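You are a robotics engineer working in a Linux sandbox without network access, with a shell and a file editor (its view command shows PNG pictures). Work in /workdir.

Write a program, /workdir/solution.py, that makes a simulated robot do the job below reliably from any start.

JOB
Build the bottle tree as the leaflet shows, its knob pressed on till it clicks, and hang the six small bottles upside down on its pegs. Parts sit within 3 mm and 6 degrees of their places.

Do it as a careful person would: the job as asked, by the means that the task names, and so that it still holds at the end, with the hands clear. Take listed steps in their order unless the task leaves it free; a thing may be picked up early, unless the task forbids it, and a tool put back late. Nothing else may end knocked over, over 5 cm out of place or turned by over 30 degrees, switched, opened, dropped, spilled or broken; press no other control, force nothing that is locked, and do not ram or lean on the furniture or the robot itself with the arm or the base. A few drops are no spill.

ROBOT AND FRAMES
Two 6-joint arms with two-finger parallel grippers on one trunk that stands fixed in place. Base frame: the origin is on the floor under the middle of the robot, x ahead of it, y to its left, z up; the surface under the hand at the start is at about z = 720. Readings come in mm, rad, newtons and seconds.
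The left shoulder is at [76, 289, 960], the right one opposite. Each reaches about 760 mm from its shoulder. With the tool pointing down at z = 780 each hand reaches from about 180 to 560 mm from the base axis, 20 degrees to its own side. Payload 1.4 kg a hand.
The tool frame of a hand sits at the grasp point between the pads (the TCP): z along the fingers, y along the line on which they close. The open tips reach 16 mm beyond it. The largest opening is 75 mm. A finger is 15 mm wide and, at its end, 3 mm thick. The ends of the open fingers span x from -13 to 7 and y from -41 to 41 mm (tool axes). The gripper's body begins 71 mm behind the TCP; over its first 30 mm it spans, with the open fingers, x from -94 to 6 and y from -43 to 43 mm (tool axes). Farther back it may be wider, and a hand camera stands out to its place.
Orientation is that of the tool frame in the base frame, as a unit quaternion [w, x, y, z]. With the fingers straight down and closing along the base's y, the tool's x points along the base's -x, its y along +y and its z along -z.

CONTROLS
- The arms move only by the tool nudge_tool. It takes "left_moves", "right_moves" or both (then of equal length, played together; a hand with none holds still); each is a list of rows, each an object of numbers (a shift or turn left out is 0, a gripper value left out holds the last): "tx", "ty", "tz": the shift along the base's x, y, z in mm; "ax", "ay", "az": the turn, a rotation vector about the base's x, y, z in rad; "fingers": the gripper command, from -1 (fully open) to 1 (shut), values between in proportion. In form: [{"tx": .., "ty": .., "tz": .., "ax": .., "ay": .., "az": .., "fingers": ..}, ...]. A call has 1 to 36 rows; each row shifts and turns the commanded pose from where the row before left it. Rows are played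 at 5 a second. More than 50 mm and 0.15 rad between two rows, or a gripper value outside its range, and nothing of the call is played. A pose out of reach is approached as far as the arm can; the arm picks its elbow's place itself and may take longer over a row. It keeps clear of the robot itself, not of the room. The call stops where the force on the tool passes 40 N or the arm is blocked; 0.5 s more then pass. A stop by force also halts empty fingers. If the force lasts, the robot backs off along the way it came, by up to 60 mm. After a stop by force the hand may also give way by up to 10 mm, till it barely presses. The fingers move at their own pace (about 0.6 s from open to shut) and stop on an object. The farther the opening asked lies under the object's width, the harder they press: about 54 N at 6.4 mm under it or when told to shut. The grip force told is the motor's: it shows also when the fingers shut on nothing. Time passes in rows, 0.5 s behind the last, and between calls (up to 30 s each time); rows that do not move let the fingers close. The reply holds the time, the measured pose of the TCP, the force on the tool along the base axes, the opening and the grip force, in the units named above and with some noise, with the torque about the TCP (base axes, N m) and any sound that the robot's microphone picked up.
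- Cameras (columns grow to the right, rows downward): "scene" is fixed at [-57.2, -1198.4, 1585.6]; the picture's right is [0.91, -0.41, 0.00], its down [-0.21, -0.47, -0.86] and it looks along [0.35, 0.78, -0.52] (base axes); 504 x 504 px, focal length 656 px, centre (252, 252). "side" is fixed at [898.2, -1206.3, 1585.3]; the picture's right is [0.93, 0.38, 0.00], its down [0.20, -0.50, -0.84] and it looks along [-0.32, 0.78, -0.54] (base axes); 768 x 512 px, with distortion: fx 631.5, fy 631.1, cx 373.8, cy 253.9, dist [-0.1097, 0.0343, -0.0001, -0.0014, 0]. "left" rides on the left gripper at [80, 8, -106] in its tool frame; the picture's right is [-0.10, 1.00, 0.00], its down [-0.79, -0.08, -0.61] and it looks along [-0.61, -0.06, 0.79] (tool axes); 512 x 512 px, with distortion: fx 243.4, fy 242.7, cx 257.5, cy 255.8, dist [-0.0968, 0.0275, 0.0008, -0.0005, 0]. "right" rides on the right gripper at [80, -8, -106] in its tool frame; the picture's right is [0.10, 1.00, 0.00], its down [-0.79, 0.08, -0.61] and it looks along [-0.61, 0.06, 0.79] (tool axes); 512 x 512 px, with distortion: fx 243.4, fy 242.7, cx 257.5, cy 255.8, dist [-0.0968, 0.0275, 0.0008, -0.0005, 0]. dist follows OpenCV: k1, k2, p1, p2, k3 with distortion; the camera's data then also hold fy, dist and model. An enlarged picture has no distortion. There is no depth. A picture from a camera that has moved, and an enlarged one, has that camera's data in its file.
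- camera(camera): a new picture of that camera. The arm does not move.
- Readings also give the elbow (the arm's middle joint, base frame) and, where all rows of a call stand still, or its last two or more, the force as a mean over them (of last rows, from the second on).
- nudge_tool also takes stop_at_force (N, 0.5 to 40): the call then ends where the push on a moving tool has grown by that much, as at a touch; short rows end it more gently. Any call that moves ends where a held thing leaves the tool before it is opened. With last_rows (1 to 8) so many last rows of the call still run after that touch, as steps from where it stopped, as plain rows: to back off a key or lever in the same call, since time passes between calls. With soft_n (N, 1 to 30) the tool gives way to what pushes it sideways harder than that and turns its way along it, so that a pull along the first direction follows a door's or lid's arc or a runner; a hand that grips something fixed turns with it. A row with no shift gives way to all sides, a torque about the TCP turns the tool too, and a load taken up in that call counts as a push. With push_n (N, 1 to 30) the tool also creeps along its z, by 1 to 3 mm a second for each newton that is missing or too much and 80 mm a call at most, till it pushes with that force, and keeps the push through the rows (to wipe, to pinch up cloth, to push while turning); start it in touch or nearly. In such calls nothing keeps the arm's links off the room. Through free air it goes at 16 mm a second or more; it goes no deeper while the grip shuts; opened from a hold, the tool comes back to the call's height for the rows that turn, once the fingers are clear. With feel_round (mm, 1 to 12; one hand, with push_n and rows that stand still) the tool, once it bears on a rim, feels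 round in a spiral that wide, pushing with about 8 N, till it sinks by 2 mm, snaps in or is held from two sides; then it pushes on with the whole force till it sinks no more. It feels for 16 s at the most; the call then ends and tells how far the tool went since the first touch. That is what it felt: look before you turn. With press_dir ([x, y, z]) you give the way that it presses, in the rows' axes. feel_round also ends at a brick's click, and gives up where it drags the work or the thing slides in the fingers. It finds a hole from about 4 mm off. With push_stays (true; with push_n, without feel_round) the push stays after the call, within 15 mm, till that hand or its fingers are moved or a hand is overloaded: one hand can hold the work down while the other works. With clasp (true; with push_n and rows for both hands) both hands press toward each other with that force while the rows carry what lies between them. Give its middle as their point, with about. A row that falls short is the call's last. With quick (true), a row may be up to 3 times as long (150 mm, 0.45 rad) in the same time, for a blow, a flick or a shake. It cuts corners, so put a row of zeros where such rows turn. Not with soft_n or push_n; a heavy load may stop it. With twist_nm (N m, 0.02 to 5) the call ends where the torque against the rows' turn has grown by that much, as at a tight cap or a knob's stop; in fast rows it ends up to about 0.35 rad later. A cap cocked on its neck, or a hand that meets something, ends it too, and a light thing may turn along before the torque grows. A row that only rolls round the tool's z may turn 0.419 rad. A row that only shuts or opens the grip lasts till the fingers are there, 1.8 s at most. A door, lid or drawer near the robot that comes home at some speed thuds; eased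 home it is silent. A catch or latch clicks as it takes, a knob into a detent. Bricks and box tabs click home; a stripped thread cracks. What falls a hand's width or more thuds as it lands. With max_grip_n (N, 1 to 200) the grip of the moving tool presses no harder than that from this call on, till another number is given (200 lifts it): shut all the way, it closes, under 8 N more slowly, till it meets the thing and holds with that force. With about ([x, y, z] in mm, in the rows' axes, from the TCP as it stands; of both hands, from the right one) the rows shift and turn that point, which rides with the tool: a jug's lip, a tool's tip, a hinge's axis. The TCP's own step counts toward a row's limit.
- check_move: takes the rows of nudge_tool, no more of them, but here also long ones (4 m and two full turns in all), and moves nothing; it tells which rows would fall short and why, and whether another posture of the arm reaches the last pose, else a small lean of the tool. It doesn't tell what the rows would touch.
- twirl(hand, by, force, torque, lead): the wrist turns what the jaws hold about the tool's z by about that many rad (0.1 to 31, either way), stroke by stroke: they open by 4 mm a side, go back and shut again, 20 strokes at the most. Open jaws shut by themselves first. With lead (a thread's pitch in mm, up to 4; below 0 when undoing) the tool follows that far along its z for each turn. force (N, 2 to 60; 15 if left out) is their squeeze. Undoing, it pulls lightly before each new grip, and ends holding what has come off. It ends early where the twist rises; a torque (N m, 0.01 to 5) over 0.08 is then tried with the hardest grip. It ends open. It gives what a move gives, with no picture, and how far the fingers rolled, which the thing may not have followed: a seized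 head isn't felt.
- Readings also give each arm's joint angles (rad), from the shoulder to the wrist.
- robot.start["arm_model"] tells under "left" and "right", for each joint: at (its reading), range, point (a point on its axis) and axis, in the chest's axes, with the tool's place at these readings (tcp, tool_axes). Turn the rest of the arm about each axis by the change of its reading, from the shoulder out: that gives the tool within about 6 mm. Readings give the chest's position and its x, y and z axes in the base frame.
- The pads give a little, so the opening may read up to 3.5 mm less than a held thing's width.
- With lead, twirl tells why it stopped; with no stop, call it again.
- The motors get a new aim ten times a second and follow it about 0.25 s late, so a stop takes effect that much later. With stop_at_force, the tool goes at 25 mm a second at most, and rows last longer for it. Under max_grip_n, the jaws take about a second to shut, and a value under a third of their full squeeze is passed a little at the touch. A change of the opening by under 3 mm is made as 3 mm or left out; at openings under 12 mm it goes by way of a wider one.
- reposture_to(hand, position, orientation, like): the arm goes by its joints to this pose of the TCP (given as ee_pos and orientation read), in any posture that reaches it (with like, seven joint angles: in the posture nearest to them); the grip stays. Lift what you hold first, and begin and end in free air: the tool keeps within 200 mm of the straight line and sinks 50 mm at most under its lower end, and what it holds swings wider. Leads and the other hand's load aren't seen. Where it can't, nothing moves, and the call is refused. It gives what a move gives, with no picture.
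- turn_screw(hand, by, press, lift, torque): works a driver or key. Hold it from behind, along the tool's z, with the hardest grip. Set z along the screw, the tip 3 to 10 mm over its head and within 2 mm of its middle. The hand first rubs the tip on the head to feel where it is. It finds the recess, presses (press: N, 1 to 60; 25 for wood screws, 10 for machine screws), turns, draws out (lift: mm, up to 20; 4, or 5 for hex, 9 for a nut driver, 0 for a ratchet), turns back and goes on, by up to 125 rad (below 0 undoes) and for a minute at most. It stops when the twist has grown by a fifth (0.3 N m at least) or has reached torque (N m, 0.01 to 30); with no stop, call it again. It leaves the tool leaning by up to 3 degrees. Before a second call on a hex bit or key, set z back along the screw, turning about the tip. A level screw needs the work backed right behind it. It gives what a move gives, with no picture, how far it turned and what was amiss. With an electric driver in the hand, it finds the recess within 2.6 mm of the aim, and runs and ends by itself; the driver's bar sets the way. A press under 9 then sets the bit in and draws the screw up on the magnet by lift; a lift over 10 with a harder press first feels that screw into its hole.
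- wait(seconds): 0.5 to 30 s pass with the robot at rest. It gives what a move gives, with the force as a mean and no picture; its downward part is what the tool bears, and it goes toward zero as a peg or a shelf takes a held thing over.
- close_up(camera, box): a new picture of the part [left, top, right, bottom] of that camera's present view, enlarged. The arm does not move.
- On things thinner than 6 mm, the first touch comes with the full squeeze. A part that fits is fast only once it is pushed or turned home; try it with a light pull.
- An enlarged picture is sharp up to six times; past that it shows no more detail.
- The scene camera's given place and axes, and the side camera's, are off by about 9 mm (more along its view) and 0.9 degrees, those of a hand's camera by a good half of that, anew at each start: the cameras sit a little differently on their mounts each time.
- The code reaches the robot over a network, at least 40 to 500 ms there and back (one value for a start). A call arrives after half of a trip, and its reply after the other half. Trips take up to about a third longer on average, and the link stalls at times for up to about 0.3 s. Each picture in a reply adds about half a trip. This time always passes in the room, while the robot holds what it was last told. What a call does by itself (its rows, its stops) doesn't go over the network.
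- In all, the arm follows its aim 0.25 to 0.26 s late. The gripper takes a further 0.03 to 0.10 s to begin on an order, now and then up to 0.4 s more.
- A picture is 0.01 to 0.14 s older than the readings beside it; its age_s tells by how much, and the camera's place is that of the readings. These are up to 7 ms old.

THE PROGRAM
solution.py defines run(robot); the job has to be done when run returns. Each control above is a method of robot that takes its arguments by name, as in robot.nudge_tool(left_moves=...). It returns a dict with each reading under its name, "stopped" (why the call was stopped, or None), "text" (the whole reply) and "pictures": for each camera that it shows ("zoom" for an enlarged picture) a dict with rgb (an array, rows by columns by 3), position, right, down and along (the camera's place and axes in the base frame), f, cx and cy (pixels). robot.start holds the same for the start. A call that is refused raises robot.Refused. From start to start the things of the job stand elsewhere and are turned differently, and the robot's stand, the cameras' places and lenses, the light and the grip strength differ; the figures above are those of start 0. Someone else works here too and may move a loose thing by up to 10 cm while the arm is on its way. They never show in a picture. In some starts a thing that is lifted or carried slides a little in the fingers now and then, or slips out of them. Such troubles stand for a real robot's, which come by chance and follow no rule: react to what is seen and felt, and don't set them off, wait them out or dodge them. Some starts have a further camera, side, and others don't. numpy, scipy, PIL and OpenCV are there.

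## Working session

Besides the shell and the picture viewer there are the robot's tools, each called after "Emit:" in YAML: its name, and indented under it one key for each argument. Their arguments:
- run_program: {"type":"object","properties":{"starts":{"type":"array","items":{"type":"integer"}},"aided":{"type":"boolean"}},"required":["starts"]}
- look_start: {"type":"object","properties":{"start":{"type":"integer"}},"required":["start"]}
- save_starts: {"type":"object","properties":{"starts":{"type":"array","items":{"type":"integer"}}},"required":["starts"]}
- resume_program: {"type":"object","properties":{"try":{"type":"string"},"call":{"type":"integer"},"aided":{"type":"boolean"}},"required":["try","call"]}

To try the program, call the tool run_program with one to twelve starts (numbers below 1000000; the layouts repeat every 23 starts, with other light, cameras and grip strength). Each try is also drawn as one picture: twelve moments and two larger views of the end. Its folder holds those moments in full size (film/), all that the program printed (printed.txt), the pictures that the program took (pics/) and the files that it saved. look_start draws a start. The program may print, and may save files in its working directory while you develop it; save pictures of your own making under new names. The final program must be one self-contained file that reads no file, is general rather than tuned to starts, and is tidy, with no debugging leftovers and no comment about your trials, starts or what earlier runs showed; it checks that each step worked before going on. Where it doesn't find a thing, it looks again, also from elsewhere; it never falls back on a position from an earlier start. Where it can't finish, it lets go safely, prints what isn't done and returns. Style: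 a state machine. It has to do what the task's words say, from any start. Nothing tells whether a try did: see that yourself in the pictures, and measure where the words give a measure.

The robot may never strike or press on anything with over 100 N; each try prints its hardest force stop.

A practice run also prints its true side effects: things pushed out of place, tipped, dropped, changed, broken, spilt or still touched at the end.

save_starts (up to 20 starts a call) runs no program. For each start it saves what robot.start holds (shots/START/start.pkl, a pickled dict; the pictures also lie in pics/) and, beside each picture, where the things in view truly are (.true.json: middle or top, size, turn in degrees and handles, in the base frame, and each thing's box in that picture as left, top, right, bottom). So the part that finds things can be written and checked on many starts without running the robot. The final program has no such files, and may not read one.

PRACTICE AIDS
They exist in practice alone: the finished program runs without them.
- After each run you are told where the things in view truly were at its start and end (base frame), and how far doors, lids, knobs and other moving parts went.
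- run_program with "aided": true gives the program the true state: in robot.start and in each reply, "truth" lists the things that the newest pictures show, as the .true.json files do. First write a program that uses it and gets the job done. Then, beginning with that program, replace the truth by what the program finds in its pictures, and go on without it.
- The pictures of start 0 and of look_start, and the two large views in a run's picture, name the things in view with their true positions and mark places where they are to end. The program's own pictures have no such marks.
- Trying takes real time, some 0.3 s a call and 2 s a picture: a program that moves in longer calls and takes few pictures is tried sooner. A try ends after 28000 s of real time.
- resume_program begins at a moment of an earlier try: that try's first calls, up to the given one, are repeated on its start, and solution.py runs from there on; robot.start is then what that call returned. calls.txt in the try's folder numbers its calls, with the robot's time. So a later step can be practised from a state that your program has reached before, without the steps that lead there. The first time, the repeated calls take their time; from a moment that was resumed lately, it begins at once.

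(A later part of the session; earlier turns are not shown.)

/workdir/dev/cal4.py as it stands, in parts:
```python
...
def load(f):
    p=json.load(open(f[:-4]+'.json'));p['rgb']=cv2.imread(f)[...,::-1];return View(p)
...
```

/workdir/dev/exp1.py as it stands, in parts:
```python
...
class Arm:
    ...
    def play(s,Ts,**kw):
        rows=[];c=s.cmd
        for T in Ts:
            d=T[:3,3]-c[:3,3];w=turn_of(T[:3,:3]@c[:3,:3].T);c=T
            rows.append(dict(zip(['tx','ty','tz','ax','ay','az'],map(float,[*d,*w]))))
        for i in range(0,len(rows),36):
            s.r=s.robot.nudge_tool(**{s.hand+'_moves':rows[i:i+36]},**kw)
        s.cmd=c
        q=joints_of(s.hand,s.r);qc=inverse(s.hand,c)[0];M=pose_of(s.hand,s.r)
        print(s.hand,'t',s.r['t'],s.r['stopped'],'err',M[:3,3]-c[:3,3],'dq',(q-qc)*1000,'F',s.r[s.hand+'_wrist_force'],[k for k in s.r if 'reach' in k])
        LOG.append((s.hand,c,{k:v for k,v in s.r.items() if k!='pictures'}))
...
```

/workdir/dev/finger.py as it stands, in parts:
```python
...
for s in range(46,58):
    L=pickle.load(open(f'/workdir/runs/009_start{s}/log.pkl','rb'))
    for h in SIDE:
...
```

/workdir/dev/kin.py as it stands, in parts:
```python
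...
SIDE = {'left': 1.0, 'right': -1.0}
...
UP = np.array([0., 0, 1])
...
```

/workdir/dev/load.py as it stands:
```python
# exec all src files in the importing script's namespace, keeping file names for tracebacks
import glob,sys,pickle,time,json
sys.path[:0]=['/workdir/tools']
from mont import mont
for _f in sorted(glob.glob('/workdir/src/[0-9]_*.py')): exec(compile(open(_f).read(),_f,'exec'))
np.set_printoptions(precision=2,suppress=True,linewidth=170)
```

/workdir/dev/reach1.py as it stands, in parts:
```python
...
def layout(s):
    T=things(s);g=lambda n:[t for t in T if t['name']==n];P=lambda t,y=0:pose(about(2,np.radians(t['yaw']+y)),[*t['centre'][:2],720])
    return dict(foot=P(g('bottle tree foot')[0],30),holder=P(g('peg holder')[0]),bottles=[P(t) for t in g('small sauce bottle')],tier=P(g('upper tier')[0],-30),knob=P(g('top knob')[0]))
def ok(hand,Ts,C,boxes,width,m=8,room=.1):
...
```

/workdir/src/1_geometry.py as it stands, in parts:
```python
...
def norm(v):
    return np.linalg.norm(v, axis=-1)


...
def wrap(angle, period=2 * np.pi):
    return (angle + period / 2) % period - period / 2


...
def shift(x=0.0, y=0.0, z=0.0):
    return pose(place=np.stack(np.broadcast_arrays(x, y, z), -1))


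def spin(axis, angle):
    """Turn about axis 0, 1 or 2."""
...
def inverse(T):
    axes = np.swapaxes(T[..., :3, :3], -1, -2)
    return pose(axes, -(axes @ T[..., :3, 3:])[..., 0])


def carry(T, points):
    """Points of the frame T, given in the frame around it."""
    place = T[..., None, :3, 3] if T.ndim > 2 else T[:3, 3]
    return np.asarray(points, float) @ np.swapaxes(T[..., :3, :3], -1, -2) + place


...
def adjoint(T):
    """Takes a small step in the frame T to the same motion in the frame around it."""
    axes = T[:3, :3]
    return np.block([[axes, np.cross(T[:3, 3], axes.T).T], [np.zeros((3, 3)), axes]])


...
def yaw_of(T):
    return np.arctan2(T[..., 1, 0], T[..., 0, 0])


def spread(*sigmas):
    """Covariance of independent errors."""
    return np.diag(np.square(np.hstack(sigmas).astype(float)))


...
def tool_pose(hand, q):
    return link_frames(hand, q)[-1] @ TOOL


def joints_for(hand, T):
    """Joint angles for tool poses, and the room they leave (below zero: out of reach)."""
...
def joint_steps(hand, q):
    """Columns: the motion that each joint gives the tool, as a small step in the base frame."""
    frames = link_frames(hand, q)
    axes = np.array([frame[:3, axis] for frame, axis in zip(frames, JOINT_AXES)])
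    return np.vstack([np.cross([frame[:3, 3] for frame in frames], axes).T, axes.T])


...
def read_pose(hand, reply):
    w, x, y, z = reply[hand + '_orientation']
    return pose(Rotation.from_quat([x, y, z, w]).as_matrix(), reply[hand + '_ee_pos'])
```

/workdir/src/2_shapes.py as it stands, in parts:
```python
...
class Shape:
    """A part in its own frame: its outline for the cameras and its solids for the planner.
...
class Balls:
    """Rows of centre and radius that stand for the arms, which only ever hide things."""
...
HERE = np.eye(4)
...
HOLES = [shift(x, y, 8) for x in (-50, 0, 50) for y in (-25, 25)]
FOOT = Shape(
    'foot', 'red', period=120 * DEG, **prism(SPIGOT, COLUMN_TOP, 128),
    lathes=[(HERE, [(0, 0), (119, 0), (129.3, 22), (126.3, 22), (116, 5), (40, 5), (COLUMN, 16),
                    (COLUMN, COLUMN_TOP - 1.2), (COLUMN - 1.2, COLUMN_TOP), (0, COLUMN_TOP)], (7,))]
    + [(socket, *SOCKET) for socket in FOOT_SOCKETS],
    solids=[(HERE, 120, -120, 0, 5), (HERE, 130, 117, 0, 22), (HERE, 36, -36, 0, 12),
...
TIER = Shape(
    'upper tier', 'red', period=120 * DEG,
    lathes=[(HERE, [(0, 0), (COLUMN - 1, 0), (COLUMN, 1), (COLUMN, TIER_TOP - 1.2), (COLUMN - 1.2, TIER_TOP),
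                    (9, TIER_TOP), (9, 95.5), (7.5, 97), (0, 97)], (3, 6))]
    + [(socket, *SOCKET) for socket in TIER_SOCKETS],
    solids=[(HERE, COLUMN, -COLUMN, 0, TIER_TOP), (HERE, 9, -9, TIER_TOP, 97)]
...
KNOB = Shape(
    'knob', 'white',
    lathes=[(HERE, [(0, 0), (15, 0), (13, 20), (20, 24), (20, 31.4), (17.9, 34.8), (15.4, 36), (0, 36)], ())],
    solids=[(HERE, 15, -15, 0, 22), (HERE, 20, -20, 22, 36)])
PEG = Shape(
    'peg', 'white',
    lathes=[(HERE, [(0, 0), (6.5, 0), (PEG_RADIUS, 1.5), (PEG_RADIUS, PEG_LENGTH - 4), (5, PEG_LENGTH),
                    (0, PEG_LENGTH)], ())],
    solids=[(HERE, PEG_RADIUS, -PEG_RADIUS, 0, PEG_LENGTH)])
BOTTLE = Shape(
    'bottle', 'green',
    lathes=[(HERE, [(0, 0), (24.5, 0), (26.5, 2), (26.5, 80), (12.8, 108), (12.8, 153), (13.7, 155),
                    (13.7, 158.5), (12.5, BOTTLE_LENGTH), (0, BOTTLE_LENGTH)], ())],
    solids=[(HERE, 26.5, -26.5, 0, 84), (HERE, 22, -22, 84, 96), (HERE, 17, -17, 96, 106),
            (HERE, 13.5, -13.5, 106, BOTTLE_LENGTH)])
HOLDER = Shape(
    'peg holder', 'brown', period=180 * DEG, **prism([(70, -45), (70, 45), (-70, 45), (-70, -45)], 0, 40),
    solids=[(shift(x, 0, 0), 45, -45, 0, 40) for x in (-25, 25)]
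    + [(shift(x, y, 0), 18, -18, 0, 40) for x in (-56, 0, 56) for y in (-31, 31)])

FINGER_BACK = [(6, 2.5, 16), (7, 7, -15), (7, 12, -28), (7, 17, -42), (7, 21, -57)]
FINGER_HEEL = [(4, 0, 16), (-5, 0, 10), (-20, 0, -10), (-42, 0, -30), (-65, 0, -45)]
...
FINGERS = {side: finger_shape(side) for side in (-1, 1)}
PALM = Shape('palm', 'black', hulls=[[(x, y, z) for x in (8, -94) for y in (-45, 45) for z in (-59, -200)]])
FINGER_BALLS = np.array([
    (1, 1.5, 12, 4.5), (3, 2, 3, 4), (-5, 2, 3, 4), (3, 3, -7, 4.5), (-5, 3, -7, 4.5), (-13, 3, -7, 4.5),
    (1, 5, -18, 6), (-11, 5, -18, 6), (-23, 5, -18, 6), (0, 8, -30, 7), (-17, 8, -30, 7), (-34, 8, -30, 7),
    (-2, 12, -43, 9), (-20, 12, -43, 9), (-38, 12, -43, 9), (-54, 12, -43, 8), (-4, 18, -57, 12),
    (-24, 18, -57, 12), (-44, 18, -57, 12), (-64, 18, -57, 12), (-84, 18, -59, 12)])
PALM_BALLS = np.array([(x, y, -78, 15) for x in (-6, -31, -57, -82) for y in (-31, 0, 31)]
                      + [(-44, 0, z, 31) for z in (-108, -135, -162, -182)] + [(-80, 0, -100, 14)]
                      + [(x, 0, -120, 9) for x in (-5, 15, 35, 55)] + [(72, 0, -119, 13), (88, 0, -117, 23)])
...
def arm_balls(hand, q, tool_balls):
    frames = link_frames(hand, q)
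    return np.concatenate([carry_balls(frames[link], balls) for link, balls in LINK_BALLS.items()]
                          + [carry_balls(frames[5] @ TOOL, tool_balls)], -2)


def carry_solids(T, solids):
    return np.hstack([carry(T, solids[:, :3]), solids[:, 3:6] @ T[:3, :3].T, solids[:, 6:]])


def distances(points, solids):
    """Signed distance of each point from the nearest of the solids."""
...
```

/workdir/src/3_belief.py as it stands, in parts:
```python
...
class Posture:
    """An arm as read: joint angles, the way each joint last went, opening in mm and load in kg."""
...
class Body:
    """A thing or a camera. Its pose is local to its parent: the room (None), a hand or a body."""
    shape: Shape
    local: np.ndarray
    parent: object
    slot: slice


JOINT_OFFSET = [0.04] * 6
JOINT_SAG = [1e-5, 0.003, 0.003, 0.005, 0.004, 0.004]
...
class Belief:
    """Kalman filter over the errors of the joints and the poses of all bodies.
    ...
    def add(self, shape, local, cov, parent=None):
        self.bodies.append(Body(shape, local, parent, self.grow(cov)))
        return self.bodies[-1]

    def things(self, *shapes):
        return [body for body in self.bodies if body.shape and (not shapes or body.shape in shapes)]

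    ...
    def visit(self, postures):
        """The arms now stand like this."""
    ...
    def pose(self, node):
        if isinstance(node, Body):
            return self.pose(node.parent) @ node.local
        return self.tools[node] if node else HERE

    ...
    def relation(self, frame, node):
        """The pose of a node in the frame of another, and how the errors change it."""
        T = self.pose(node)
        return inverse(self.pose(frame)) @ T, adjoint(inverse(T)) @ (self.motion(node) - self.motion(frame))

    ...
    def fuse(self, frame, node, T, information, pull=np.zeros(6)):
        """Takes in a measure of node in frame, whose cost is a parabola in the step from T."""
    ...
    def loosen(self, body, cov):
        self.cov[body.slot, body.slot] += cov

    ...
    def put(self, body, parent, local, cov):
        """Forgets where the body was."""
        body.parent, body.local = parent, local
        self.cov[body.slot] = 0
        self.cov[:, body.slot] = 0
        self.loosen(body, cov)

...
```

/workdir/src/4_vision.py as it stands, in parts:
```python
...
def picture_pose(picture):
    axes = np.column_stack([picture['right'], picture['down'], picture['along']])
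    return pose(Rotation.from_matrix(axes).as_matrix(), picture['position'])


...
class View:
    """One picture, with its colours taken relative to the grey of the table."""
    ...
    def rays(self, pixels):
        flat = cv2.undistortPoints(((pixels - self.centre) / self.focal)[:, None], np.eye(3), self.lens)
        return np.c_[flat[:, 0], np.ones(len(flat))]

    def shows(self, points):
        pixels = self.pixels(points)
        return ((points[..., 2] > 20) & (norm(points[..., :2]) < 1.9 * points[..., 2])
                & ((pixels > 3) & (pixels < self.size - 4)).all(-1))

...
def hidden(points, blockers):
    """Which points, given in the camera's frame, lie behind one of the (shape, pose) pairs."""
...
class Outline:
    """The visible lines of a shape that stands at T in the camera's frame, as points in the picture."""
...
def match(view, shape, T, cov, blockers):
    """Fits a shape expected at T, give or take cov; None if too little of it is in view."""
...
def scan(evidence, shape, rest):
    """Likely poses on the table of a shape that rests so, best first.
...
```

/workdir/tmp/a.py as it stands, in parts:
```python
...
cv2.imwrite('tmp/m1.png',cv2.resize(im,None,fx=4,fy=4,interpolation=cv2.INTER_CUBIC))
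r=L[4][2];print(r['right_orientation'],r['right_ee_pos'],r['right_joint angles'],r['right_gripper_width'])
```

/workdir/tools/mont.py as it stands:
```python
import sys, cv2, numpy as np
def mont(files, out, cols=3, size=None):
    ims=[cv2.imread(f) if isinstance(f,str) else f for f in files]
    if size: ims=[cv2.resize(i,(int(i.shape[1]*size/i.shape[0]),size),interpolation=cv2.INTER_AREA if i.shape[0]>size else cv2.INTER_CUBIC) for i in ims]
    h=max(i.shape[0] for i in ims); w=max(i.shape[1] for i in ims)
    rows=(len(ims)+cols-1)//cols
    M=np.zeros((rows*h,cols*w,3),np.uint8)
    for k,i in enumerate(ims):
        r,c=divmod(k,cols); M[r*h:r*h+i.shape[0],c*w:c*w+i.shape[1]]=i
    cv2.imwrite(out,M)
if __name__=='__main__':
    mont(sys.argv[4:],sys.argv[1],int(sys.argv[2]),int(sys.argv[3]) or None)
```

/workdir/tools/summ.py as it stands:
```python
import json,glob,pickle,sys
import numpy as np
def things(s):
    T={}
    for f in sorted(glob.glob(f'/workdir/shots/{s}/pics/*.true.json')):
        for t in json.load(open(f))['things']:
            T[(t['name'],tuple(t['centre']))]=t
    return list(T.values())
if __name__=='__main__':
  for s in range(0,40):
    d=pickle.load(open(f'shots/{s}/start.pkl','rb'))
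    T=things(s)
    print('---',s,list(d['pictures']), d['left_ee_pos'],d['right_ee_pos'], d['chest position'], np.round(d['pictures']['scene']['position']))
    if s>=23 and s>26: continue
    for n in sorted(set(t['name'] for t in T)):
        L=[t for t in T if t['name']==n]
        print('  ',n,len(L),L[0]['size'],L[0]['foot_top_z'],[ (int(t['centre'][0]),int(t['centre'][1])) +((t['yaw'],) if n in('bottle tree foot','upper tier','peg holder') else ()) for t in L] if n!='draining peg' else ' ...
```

View /workdir/tmp/m1.png

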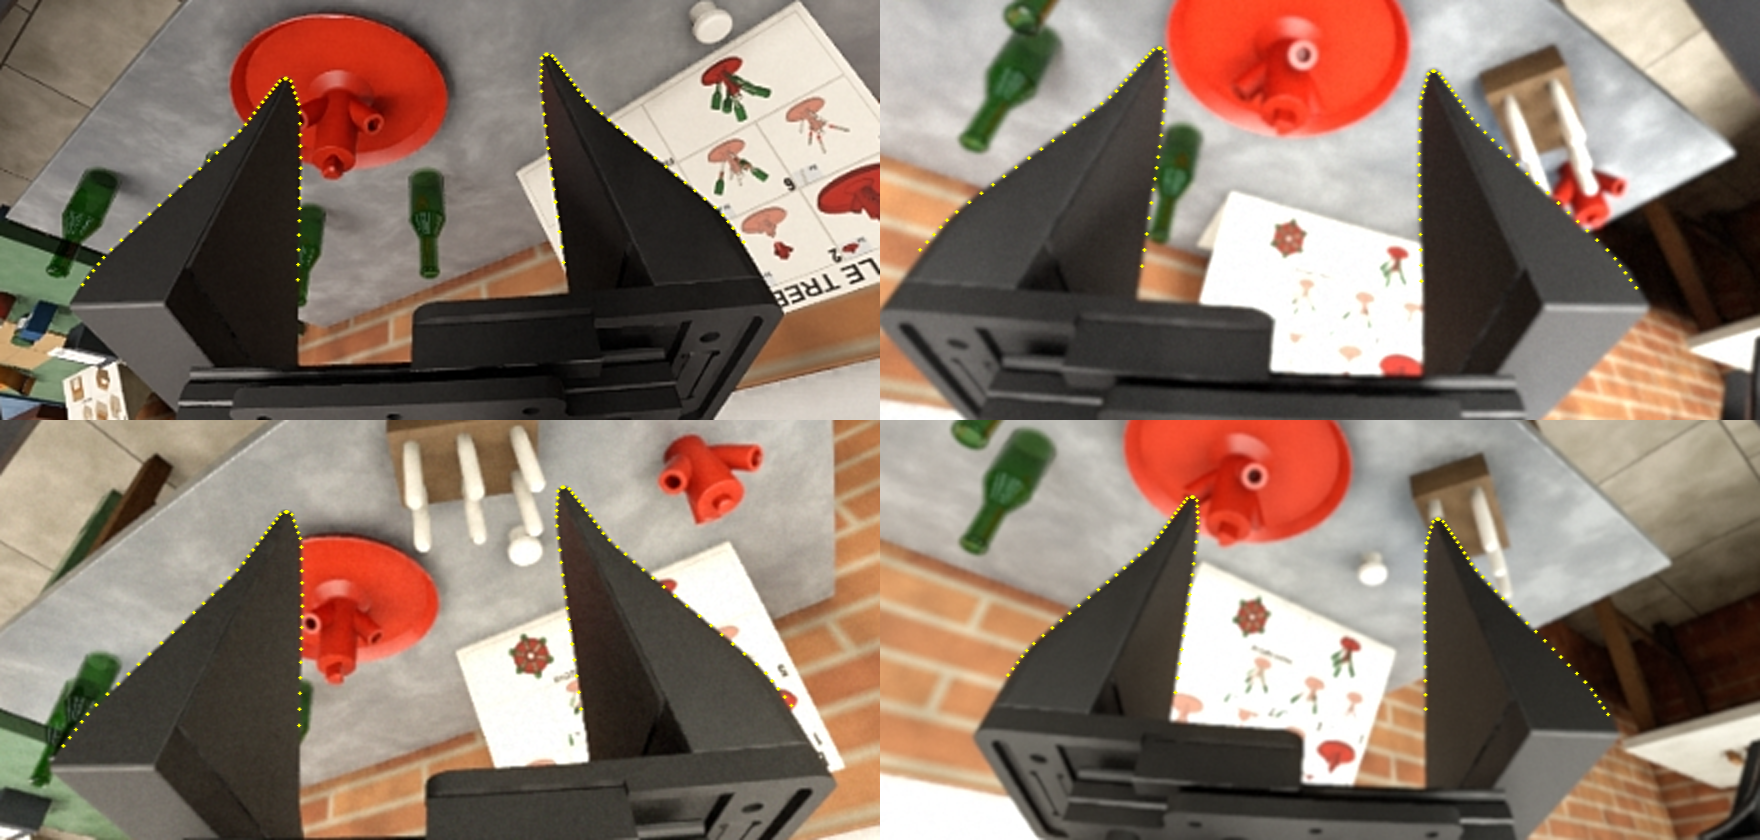

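```bash
cd /workdir && python - <<'E'
s=open('src/2_shapes.py').read()
a=s.index('FINGER_BACK = '); b=s.index("PALM = Shape(")
s=s[:a]+'''OPEN = 74.9
FINGER_BACK = np.array([(5.5, 0, 16), (5.5, 2.6, 16), (6.4, 4.2, 4), (7.4, 5.6, -10), (8.4, 10.1, -25),
                        (9.5, 15.3, -40), (10.4, 19.4, -52), (10.9, 19.9, -60)])
FINGER_HEEL = np.array([(5.5, 0, 16), (-5.4, 0, 16.3), (-17.2, 0, 3), (-25.7, 0, -10), (-37, 0, -28)])
FINGERS = {side: Shape('finger', 'black', hulls=[(1, side, 1) * np.vstack(
    [FINGER_BACK[[1, 5]], FINGER_HEEL, [(x, y, -66) for x in (11, -70) for y in (0, 21)]])]) for side in (-1, 1)}
OPEN_FINGERS = Shape('open fingers', 'black', wires=[
    (*(line[k:k + 2] + (0, OPEN / 2, 0)) * (1, side, 1), np.multiply(front, (1, side, 1)),
     np.multiply(back, (1, side, 1)), False)
    for line, front, back in ((FINGER_BACK, (1, 0, -0.1), (0, 0.6, 1)), (FINGER_HEEL, (0, -1, 0), (-0.5, 0, 1)))
    for k in range(len(line) - 1) for side in (-1, 1)])
'''+s[b:]
a=s.index('FINGER_BALLS = '); b=s.index("PALM_BALLS = ")
s=s[:a]+'''FINGER_BALLS = np.array([
    (2, 1.5, 13, 3.5), (-4, 1.5, 13, 3.5), (3, 2, 4, 4), (-5, 2, 4, 4), (-13, 2, 4, 4), (3, 3, -7, 4.5),
    (-8, 3, -7, 4.5), (-19, 3, -7, 4.5), (2, 4, -18, 6), (-12, 4, -18, 6), (-25, 4, -18, 6), (2, 6, -30, 7),
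    (-16, 6, -30, 7), (-34, 6, -30, 7), (1, 9, -43, 9), (-18, 9, -43, 9), (-37, 9, -43, 9), (-54, 9, -43, 8),
    (0, 12, -57, 12), (-21, 12, -57, 12), (-42, 12, -57, 12), (-63, 12, -57, 12), (-84, 12, -59, 12)])
'''+s[b:]
open('src/2_shapes.py','w').write(s)
s=open('src/3_belief.py').read()
s=s.replace("""    slot: slice

""","""    slot: slice
    known: bool = False

""")
s=s.replace("if body.shape and (not shapes","if body.known and (not shapes")
s=s.replace("        body.parent, body.local = parent, local\n","        body.parent, body.local, body.known = parent, local, True\n")
open('src/3_belief.py','w').write(s)
E
cat > src/5_eyes.py <<'E'
HAND_CAMERA_DOUBT = spread(2.5, 2.5, 6.5, 0.007, 0.007, 0.005)
FIXED_CAMERA_DOUBT = spread(5, 5, 12, 0.012, 0.012, 0.01)
GOOD_FIT, POOR_FIT = 0.7, 0.45


def table_doubt(shape, T, across, yaw):
    """Doubt about a thing that rests on the table at T, in its own frame."""
    upright = T[2, 2] > 0.99
    give = (0.2, 0.001) if upright else (2.0, 0.04)
    to_body = adjoint(pose(T[:3, :3].T, shape.middle * (0, 0, 1)))
    turn = yaw if shape.period or not upright else 0.001
    return to_body @ spread(across, across, give[0], give[1], give[1], turn) @ to_body.T


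class Eyes:
    """Takes pictures and keeps the belief in line with them."""

    def __init__(self, robot, postures):
        self.robot, self.postures = robot, postures
        self.belief = Belief(postures())
        self.cameras, self.mounts, self.wide = {}, {}, {}
        for name, picture in robot.start['pictures'].items():
            if name in SIDE:
                self.mounts[name] = inverse(read_pose(name, robot.start)) @ picture_pose(picture)
                self.cameras[name] = self.belief.add(None, self.mounts[name], HAND_CAMERA_DOUBT, name)
            else:
                self.cameras[name] = self.belief.add(None, picture_pose(picture), FIXED_CAMERA_DOUBT)
            self.wide[name] = View(name, picture, postures())
        self.fixed = [name for name in self.cameras if name not in SIDE]

    def view_of(self, name, picture):
        postures = self.postures()
        if name in SIDE:
            q = joints_for(name, picture_pose(picture) @ inverse(self.mounts[name]))[0]
            postures[name] = replace(postures[name], q=q)
        return View(name, picture, postures, self.wide[name].grey)

    def picture(self, name):
        return self.view_of(name, self.robot.camera(camera=name)['pictures'][name])

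    def close_up(self, name, points, margin):
        """An enlarged picture of the points and so many mm around them; None if they are not in view."""
        wide = self.wide[name]
        self.belief.visit(self.postures())
        seen = carry(inverse(self.belief.pose(self.cameras[name])), np.atleast_2d(points))
        seen = seen[wide.shows(seen)]
        if not len(seen):
            return None
        pixels = wide.pixels(seen)
        half = np.ptp(pixels, axis=0).max() / 2 + margin * wide.focal[0] / norm(seen).min()
        half = np.clip(half, wide.size[1] / 12, wide.size[1] / 2 - 2)
        middle = np.clip((pixels.min(0) + pixels.max(0)) / 2, half + 1, wide.size - half - 1)
        box = [int(edge) for edge in np.r_[middle - half, middle + half]]
        return self.view_of(name, self.robot.close_up(camera=name, box=box)['pictures']['zoom'])

    def blockers(self, view, without=None):
        belief = self.belief
        found = [(body.shape, belief.pose(body)) for body in belief.things() if body is not without]
        for hand, tool in belief.tools.items():
            half = view.postures[hand].opening / 2
            found += [(FINGERS[side], tool @ shift(y=side * half)) for side in (-1, 1)] + [(PALM, tool)]
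            camera = PALM_BALLS[PALM_BALLS[:, 0] > (200 if hand == view.camera else 0)]
            found.append((Balls(arm_balls(hand, belief.joints[hand], camera)), HERE))
        back = inverse(belief.pose(self.cameras[view.camera]))
        return [(shape, back @ T) for shape, T in found]

    def match_body(self, view, body, extra=0):
        self.belief.visit(view.postures)
        camera = self.cameras[view.camera]
        return match(view, body.shape, self.belief.relation(camera, body)[0],
                     self.belief.doubt(camera, body) + extra, self.blockers(view, body))

    def take_in(self, view, body, fit):
        self.belief.fuse(self.cameras[view.camera], body, fit.T, fit.information, fit.pull)

    def match_fingers(self, view):
        """The open fingers in a hand's own picture tell how its camera sits."""
        camera = self.cameras[view.camera]
        fit = match(view, OPEN_FINGERS, inverse(camera.local), self.belief.doubt(camera, view.camera), [])
        if fit and fit.quality > GOOD_FIT:
            self.belief.fuse(camera, view.camera, fit.T, fit.information, fit.pull)

    def wander(self, body):
        """How a thing may have moved a little without the robot's knowing."""
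        if body.parent is None:
            return table_doubt(body.shape, body.local, 9, 0.08)
        to_middle = adjoint(shift(*body.shape.middle))
        return to_middle @ spread(4, 4, 8, 0.07, 0.07, 0.07 if body.shape.period else 0.001) @ to_middle.T

    def observe(self, view, bodies, restless=()):
        """Corrects the belief by a picture; tells for each body that is in view whether it was there.

        A restless body that does not fit where it is believed to be is sought around that place.
        """
        result = {}
        for body in bodies if view else ():
            fit = self.match_body(view, body)
            if fit is None:
                continue
            if body in restless and (fit.quality < 0.85 or fit.surprise > 16):
                moved = self.match_body(view, body, self.wander(body))
                if moved and moved.quality > POOR_FIT + 0.15 and (
                        moved.quality - fit.quality + 0.006 * (fit.surprise - moved.surprise) > 0.12):
                    self.belief.loosen(body, self.wander(body))
                    fit = moved
            if fit.quality > POOR_FIT and fit.surprise < 45:
                self.take_in(view, body, fit)
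            result[body] = fit
        return result

    def unexplained(self, view):
        """The view's pose, and a mask of its pixels that show neither the robot nor a known thing."""
        self.belief.visit(view.postures)
        columns, rows = view.size // 4
        pixels = (np.mgrid[:rows, :columns].reshape(2, -1).T[:, ::-1] + 0.5) * view.size / (columns, rows) - 0.5
        free = ~hidden(5000 * view.rays(pixels), self.blockers(view)).reshape(rows, columns)
        free = cv2.resize(free.astype(np.float32), tuple(int(side) for side in view.size))
        return view, self.belief.pose(self.cameras[view.camera]), cv2.erode(free, np.ones((3, 3)))

    def is_free(self, shape, T):
        others = [carry_solids(self.belief.pose(body), body.shape.solids) for body in self.belief.things()]
        core = carry(T, shape.solids[:, :3])
        return not others or distances(core, np.vstack(others)).min() > 0.7 * shape.solids[:, 6].min()

    def best_yaw(self, shape, fits):
        """The turn about z that explains the fitted views best."""
        yaws = np.arange(-shape.period / 2, shape.period / 2, 5 * DEG)
        scores = np.zeros(len(yaws))
        for view, fit, blockers in fits:
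            outlines = [Outline(view, shape, fit.T @ spin(2, yaw), blockers) for yaw in yaws]
            scores += [line.count and line.scores(np.zeros((1, 6)), 1)[0] * fit.weight for line in outlines]
        return yaws[scores.argmax()]

    def find(self, body, views, rests=(HERE,)):
        """Seeks a thing all over the table, in what the views show besides the known things."""
        shape, body.known = body.shape, False
        evidence = [self.unexplained(view) for view in views]
        places = sorted((place for rest in rests for place in scan(evidence, shape, rest)[:8]),
                        key=lambda place: -place[0])
        for _, T in places[:10]:
            if not self.is_free(shape, T):
                continue
            doubt = table_doubt(shape, T, 12 if shape is FOOT else 5, 0.1)
            self.belief.put(body, None, T, doubt)
            fits = [(view, fit, self.blockers(view, body)) for view in views
                    if (fit := self.match_body(view, body))]
            weights = np.array([min(fit.weight, 60) for _, fit, _ in fits] + [8])
            quality, colour = weights @ ([(fit.quality, fit.colour) for _, fit, _ in fits] + [(0, 0)]) / weights.sum()
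            if quality > 0.55 and colour > 0.4:
                if shape in (FOOT, TIER) and T[2, 2] > 0.99:
                    self.belief.put(body, None, T @ spin(2, self.best_yaw(shape, fits)), doubt)
                for view in views:
                    self.observe(view, [body])
                return True
            body.known = False
        return False
E
cat > dev/show.py <<'E'
from load import *
def overlay(eyes,view,k=1.5,bodies=None,crop=None):
    B=eyes.belief;B.visit(view.postures);cam=eyes.cameras[view.camera]
    im=cv2.resize(np.ascontiguousarray(view.rgb[...,::-1]),None,fx=k,fy=k,interpolation=cv2.INTER_CUBIC)
    for b in bodies or B.things():
        o=Outline(view,b.shape,B.relation(cam,b)[0],eyes.blockers(view,b))
        for p,pl in zip(o.pixels,o.plain): cv2.circle(im,tuple(int(v) for v in((p+.5)*k-.5)*16),13,(0,255,255) if pl else (255,255,0),-1,cv2.LINE_AA,4)
    return im
E
cat > dev/t_survey.py <<'E'
from show import *
from summ import things
NAMES={'bottle tree foot':FOOT,'upper tier':TIER,'top knob':KNOB,'peg holder':HOLDER,'small sauce bottle':BOTTLE,'draining peg':PEG}
def posts(r): return {h:Posture(joints_for(h,read_pose(h,r))[0],np.zeros(6),r[h+'_gripper_width']) for h in SIDE}
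class R: pass
def survey(s,use=range(6),show=False):
    L=pickle.load(open(f'/workdir/runs/009_start{s}/log.pkl','rb'));r=R();r.start=L[0][1];cur=[r.start]
    E=Eyes(r,lambda:posts(cur[0]));B=E.belief;views=[];t0=time.process_time()
    for i,(cam,pic,rd,tr) in enumerate(L[1:]):
        if i in use: cur[0]=rd;views.append(E.view_of(cam,pic))
    for v in views[:2]: E.match_fingers(v)
    new=lambda sh:B.add(sh,HERE,np.eye(6))
    views.sort(key=lambda v:v.camera in SIDE)
    for sh in[FOOT,HOLDER,TIER]+[BOTTLE]*6+[KNOB]:
        b=new(sh);ok=E.find(b,views)
        if not ok: print('  missing',sh.name)
        if ok and sh is HOLDER:
            for h in HOLES: B.put(new(PEG),b,h,spread(.3,.3,.3,.005,.005,.001))
    t1=time.process_time();Q={}
    for v in views:
        for b,f in E.observe(v,B.things()).items(): Q.setdefault(b,[]).append(f.quality)
    T=things(s%23);out=[]
    for b in B.things():
        P=B.pose(b);c=carry(P,b.shape.middle*[0,0,1]);t=min([t for t in T if NAMES.get(t['name']) is b.shape],key=lambda t:norm(c-t['centre']))
        e=(c-t['centre'])[:2]
        if b.shape is TIER: e=e+0
        if b.shape is not PEG: out.append(f"{b.shape.name[:3]} {e[0]:.0f},{e[1]:.0f}"+(f" y{np.degrees(wrap(yaw_of(P)-t['yaw']*DEG-{FOOT:30,TIER:-30,HOLDER:0}[b.shape]*DEG,b.shape.period)):.0f}" if b.shape.period else '')+f" q{np.mean(Q.get(b,[0])):.2f}")
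    print(s,f'{t1-t0:.0f}+{time.process_time()-t1:.0f}s',' | '.join(out),flush=True)
    if show: mont([overlay(E,v,1.2)[:614,:614] for v in views],'/workdir/tmp/m1.png',3)
    return E,views
if __name__=='__main__':
    for s in map(int,sys.argv[1:]): survey(s,show=True)
E
cd dev && python t_survey.py 46
```

```text
46 16+1s foo 8,2 y0 q0.80 | peg 5,1 y1 q0.96 | upp 3,-6 y0 q0.88 | bot 9,4 q0.98 | bot 12,4 q0.97 | bot 12,3 q0.96 | bot 11,2 q0.94 | bot 10,3 q0.92 | bot 13,3 q0.93 | kno 6,5 q0.87
```

View /workdir/tmp/m1.png

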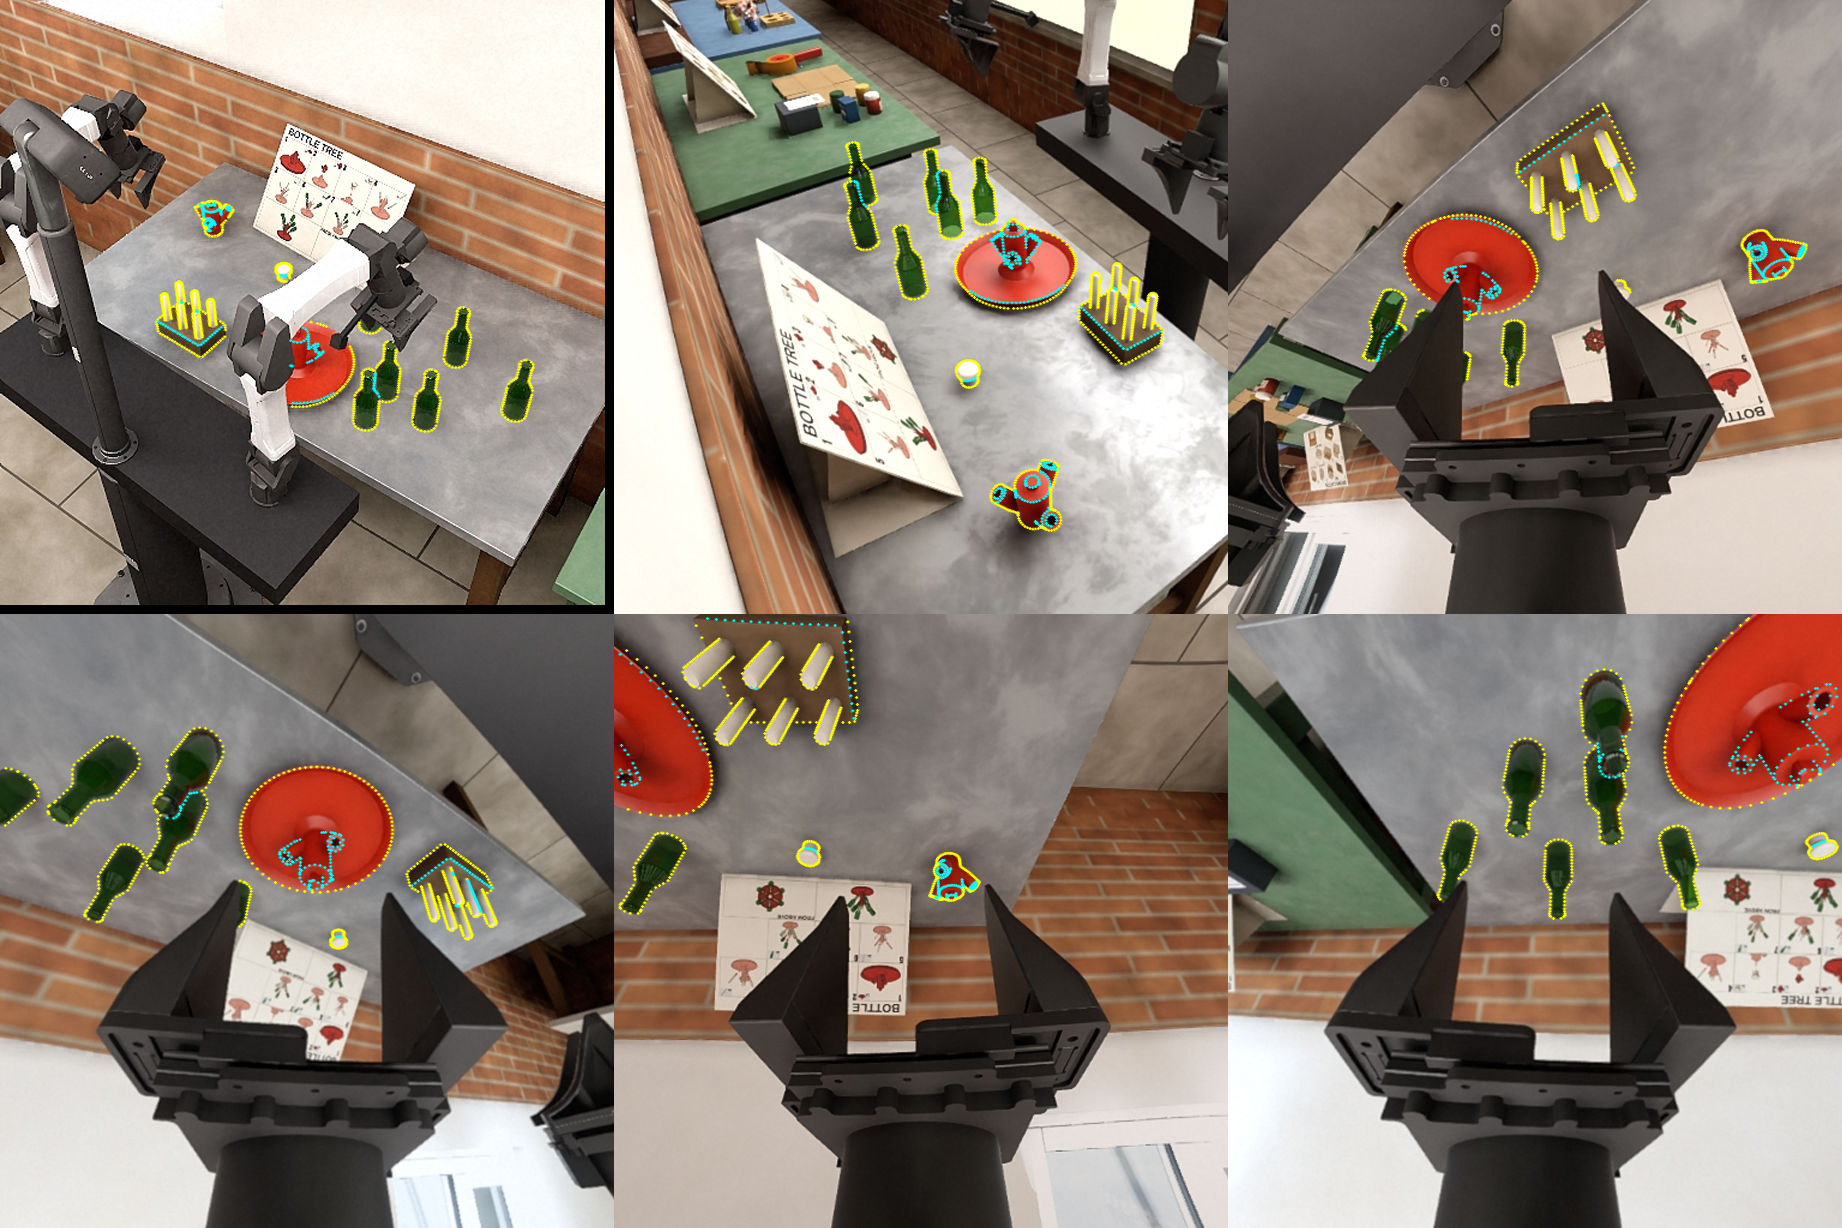

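```bash
cd /workdir/dev && export OMP_NUM_THREADS=1 OPENBLAS_NUM_THREADS=1; (python t_survey.py 47 48 49 50 51 52 > ../tmp/o1.txt 2>&1 &  python t_survey.py 53 54 55 56 57 > ../tmp/o2.txt 2>&1; wait); cat ../tmp/o1.txt ../tmp/o2.txt
```

```text
47 12+1s foo -13,2 y0 q0.79 | peg -15,2 y1 q0.98 | upp -4,7 y1 q0.87 | bot -14,1 q0.94 | bot -12,1 q0.95 | bot -12,1 q0.98 | bot -13,1 q0.91 | bot -13,2 q0.91 | bot -12,-1 q0.91 | kno -15,3 q0.83
48 12+1s foo -11,6 y1 q0.82 | peg -16,5 y0 q0.96 | upp -2,5 y1 q0.93 | bot -7,6 q0.95 | bot -7,2 q0.93 | bot -6,3 q0.96 | bot -5,4 q0.97 | bot -6,1 q0.96 | bot -4,1 q0.93 | kno -16,9 q0.84
49 12+1s foo -4,-4 y-1 q0.80 | peg 2,-1 y-2 q0.95 | upp 13,-5 y-2 q0.84 | bot -13,-12 q0.95 | bot -4,-11 q0.93 | bot -10,-10 q0.92 | bot -11,-5 q0.90 | bot -13,-7 q0.90 | bot -16,-9 q0.89 | kno 6,-6 q0.87
50 12+1s foo -1,4 y0 q0.82 | peg -5,5 y1 q0.92 | upp -1,17 y1 q0.83 | bot 4,7 q0.99 | bot 2,7 q0.99 | bot 1,3 q0.94 | bot 1,5 q0.96 | bot 3,3 q0.91 | bot 2,3 q0.94 | kno -6,8 q0.82
51 11+1s foo -6,-2 y0 q0.83 | peg -6,-1 y1 q0.94 | upp -13,-9 y0 q0.86 | bot -5,-2 q0.91 | bot -5,-3 q0.96 | bot -6,-4 q0.86 | bot -5,-3 q0.91 | bot -6,-3 q0.88 | bot -6,-3 q0.82 | kno -7,1 q0.82
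52 13+1s foo 6,-2 y0 q0.84 | peg 3,-2 y-0 q0.98 | upp 2,-11 y1 q0.83 | bot 8,-2 q0.96 | bot 9,-3 q0.97 | bot 7,-4 q0.92 | bot 8,-4 q0.95 | bot 6,-4 q0.94 | bot 7,-5 q0.94 | kno 2,1 q0.77
53 12+1s foo -11,3 y-0 q0.78 | peg -12,2 y0 q0.91 | upp -2,3 y0 q0.85 | bot -9,3 q0.94 | bot -9,2 q0.91 | bot -9,1 q0.86 | bot -8,1 q0.88 | bot -8,-0 q0.79 | bot -9,2 q0.82 | kno -15,3 q0.76
54 11+1s foo -10,9 y1 q0.84 | peg -14,7 y1 q0.96 | upp -15,0 y1 q0.88 | bot -6,9 q0.99 | bot -6,7 q0.90 | bot -3,6 q0.91 | bot -3,7 q0.97 | bot -4,4 q0.91 | bot -3,4 q0.92 | kno -14,10 q0.89
55 12+1s foo -2,-7 y-1 q0.86 | peg 1,-5 y-0 q0.95 | upp 12,-6 y-0 q0.88 | bot -1,-10 q0.93 | bot -4,-9 q0.95 | bot -5,-8 q0.91 | bot -4,-7 q0.85 | bot -6,-11 q0.97 | bot -5,-12 q0.98 | kno 3,-6 q0.88
56 12+1s foo -4,4 y1 q0.82 | peg -8,5 y2 q0.96 | upp -3,18 y1 q0.86 | bot 2,8 q0.93 | bot 1,4 q0.98 | bot 3,3 q0.98 | bot 2,1 q0.93 | bot 2,1 q0.95 | bot 5,-1 q0.91 | kno -9,9 q0.87
57 11+1s foo 6,6 y2 q0.79 | peg 1,6 y1 q0.99 | upp -5,16 y1 q0.84 | bot 10,6 q0.98 | bot 12,5 q0.96 | bot 13,1 q0.83 | bot 6,1 q0.87 | bot 9,1 q0.91 | bot 10,3 q0.94 | kno -1,9 q0.75
```

```bash
cd /workdir
cat > src/6_arms.py <<'E'
# ----------------------------------------------------------------------------------------- arms

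class Setback(Exception):
    """A step did not go as planned."""


ROW_KEYS = ('tx', 'ty', 'tz', 'ax', 'ay', 'az')
ROW_LIMIT, ROWS_A_CALL = (49.0, 0.148), 36
BRISK, CAREFUL, SLOW = (42.0, 0.125), (18.0, 0.08), (7.0, 0.04)
STIFFNESS = np.array([80.0, 80.0, 80.0, 20.0, 10.0, 10.0])
FRICTION_LAG = np.array([0.008, 0.030, 0.020, 0.026, 0.017, 0.016])
STEP_SCATTER = np.array([0.0015, 0.004, 0.007, 0.004, 0.002, 0.002])
BACKLASH = 0.0023
JOINT_SETS = (np.arange(64)[:, None] >> np.arange(6)) % 2


def tool_steps(hand, path):
    """Shift and turn of the tool, in the base's axes, between neighbours on a path of joint angles."""
    T = tool_pose(hand, path)
    turns = Rotation.from_matrix(T[1:, :3, :3] @ np.swapaxes(T[:-1, :3, :3], 1, 2)).as_rotvec()
    return np.hstack([np.diff(T[:, :3, 3], axis=0), turns])


def duration(steps, speed):
    return np.maximum(norm(steps[:, :3]) / speed[0], norm(steps[:, 3:]) / speed[1])


def paced(hand, corners, speed):
    """A point for each row along a path through the corners, easing in and out."""
    path = np.vstack([np.linspace(a, b, 12) for a, b in zip(corners, corners[1:])])
    rows = np.maximum(duration(tool_steps(hand, path), speed), np.abs(np.diff(path, axis=0)).max(1) / 0.16)
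    along = np.r_[0, np.cumsum(rows + 1e-9)]
    count = np.arange(1, int(along[-1]) + 4)
    pace = np.cumsum(np.minimum(np.minimum(count, count[::-1]) / 2.5, 1))
    return np.column_stack([np.interp(pace / pace[-1] * along[-1], along, joint) for joint in path.T])


class Arm:
    """One arm in the joint angles of its readings.

    A joint comes to rest short of its aim, by a droop and by a friction band against its way.
    Both are learned from the moves and added to the aims.
    """

    def __init__(self, arms, hand):
        self.arms, self.hand = arms, hand
        self.q = joints_for(hand, read_pose(hand, arms.reply))[0]
        self.aim, self.aim_known = self.q, False
        self.sense, self.droop, self.band = np.zeros(6), np.zeros(6), FRICTION_LAG.copy()
        self.load = 0.0

    @property
    def opening(self):
        return self.arms.reply[self.hand + '_gripper_width']

    def read(self):
        q = joints_for(self.hand, read_pose(self.hand, self.arms.reply))[0]
        self.sense = np.clip(self.sense + (q - self.q) / BACKLASH, -1, 1)
        self.q = q

    def push_aims(self, q, force, point):
        """What to add to the aims for a force in N at a point."""
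        return np.r_[force, np.cross(point, force)] @ joint_steps(self.hand, q) / 1000 / STIFFNESS

    def aims_for(self, q, way):
        lift = self.push_aims(q, 9.81 * self.load * UP, tool_pose(self.hand, q)[:3, 3])
        return q + self.droop + way * self.band + lift

    def play(self, aims, opening=None, **options):
        """Sends the aims as rows; a stop raises a Setback."""
        rows = []
        for aim in aims:
            count = 1
            while duration(steps := tool_steps(self.hand, np.linspace(self.aim, aim, count + 1)), ROW_LIMIT).max() > 1:
                count += 1
            rows += [dict(zip(ROW_KEYS, map(float, step))) for step in steps]
            self.aim = aim
        if opening is not None:
            rows[0]['fingers'] = float(1 - 2 * opening / OPEN)
        for first in range(0, len(rows), ROWS_A_CALL):
            reply = self.arms.call('nudge_tool', **{self.hand + '_moves': rows[first:first + ROWS_A_CALL]}, **options)
            if reply['stopped']:
                self.aim, self.aim_known = self.aims_for(self.q, 0), False
                raise Setback(f'the {self.hand} arm stopped: {reply["stopped"]}')

    def follow(self, path, opening=None, free=True, extra=0):
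        """Moves through the points of a path, one a row; extra is added to their aims."""
        way = np.clip((path[min(2, len(path) - 1)] - self.q) / 0.001, -1, 1)
        aims, start = [self.aims_for(self.q, 0.8 * way)], self.q
        for before, q, more in zip([self.q, *path], path, np.broadcast_to(extra, np.shape(path))):
            way = np.clip(way + (q - before) / 0.001, -1, 1)
            aims.append(self.aims_for(q, way) + more)
        self.play(aims, opening)
        if np.abs(path - start).max() > 0.05:
            self.sense = np.where(np.abs(way) == 1, way, self.sense)
        if free:
            short = np.clip(path[-1] - self.q, -0.03, 0.03) * (np.abs(way) == 1)
            self.droop += 0.45 * short
            self.band = np.clip(self.band + 0.15 * short * way, 0.3 * FRICTION_LAG, 2.5 * FRICTION_LAG)

    def relax(self):
        """Takes off whatever force the aims put on the work."""
        self.play(np.linspace(self.aim, self.aims_for(self.q, 0), 3)[1:])

    def set_fingers(self, opening):
        self.play([self.aim], opening)
        for _ in range(3):
            before = self.opening
            if abs(before - opening) < 2 or self.arms.reply[self.hand + '_grip_force'] > 15:
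                break
            self.play([self.aim])
            if abs(self.opening - before) < 0.5:
                break

    def jump_to(self, q):
        """Goes to q by the robot's own motion, after which the aim is known again."""
        aim = self.aims_for(q, 0)
        T = tool_pose(self.hand, aim)
        x, y, z, w = map(float, Rotation.from_matrix(T[:3, :3]).as_quat())
        reply = self.arms.call('reposture_to', hand=self.hand, position=T[:3, 3].tolist(), orientation=[w, x, y, z])
        self.aim, self.aim_known = aim, not reply['stopped']


class Arms(dict):
    """Both arms, and the last reply of the robot."""

    def __init__(self, robot):
        super().__init__()
        self.robot, self.reply, self.sounds = robot, robot.start, []
        self.update({hand: Arm(self, hand) for hand in SIDE})

    def call(self, control, **arguments):
        try:
            self.reply = getattr(self.robot, control)(**arguments)
        except self.robot.Refused as refusal:
            raise Setback(f'the robot refused a move: {refusal}') from refusal
        for arm in self.values():
            arm.read()
        return self.reply

    def postures(self):
        return {hand: Posture(arm.q, arm.sense, arm.opening, arm.load) for hand, arm in self.items()}
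E
grep -n -i "sound\|heard\|click\|thud" -r runs/*/printed.txt | head; python - <<'E'
import pickle
L=pickle.load(open('/workdir/runs/009_start46/log.pkl','rb'))
print(L[1][2]['text'][:1500])
E
```

```text
t: 3.7
left_ee_pos: [257.1, 190.6, 1064.5]
left_orientation: [0.093, 0.249, 0.964, -0.029]
left_wrist_force: [0.9, 0.1, -3.0]
left_wrist_torque: [-0.11, -0.02, -0.06]
left_gripper_width: 74.9
left_grip_force: 0.0
left_joint angles: [0.501, -0.133, 0.0, 1.592, 1.487, 1.562, -0.003]
left_elbow: [47.0, 306.9, 1222.2]
right_ee_pos: [258.9, -192.8, 1063.9]
right_orientation: [0.095, -0.251, 0.963, 0.03]
right_wrist_force: [0.5, -1.7, -3.8]
right_wrist_torque: [0.09, -0.05, 0.11]
right_gripper_width: 74.9
right_grip_force: 0.1
right_joint angles: [0.487, -0.134, 0.0, 1.595, 1.482, 1.555, -0.023]
right_elbow: [46.9, -307.1, 1221.8]
left joints allow a turn about the tool's z of: [2.269, -2.094]
right joints allow a turn about the tool's z of: [2.269, -2.094]
chest position: [-0.0, 0.0, 959.9]
chest axes: [[1.0, 0.0, 0.0], [0.0, 1.0, 0.0], [0.0, 0.0, 1.0]]
```

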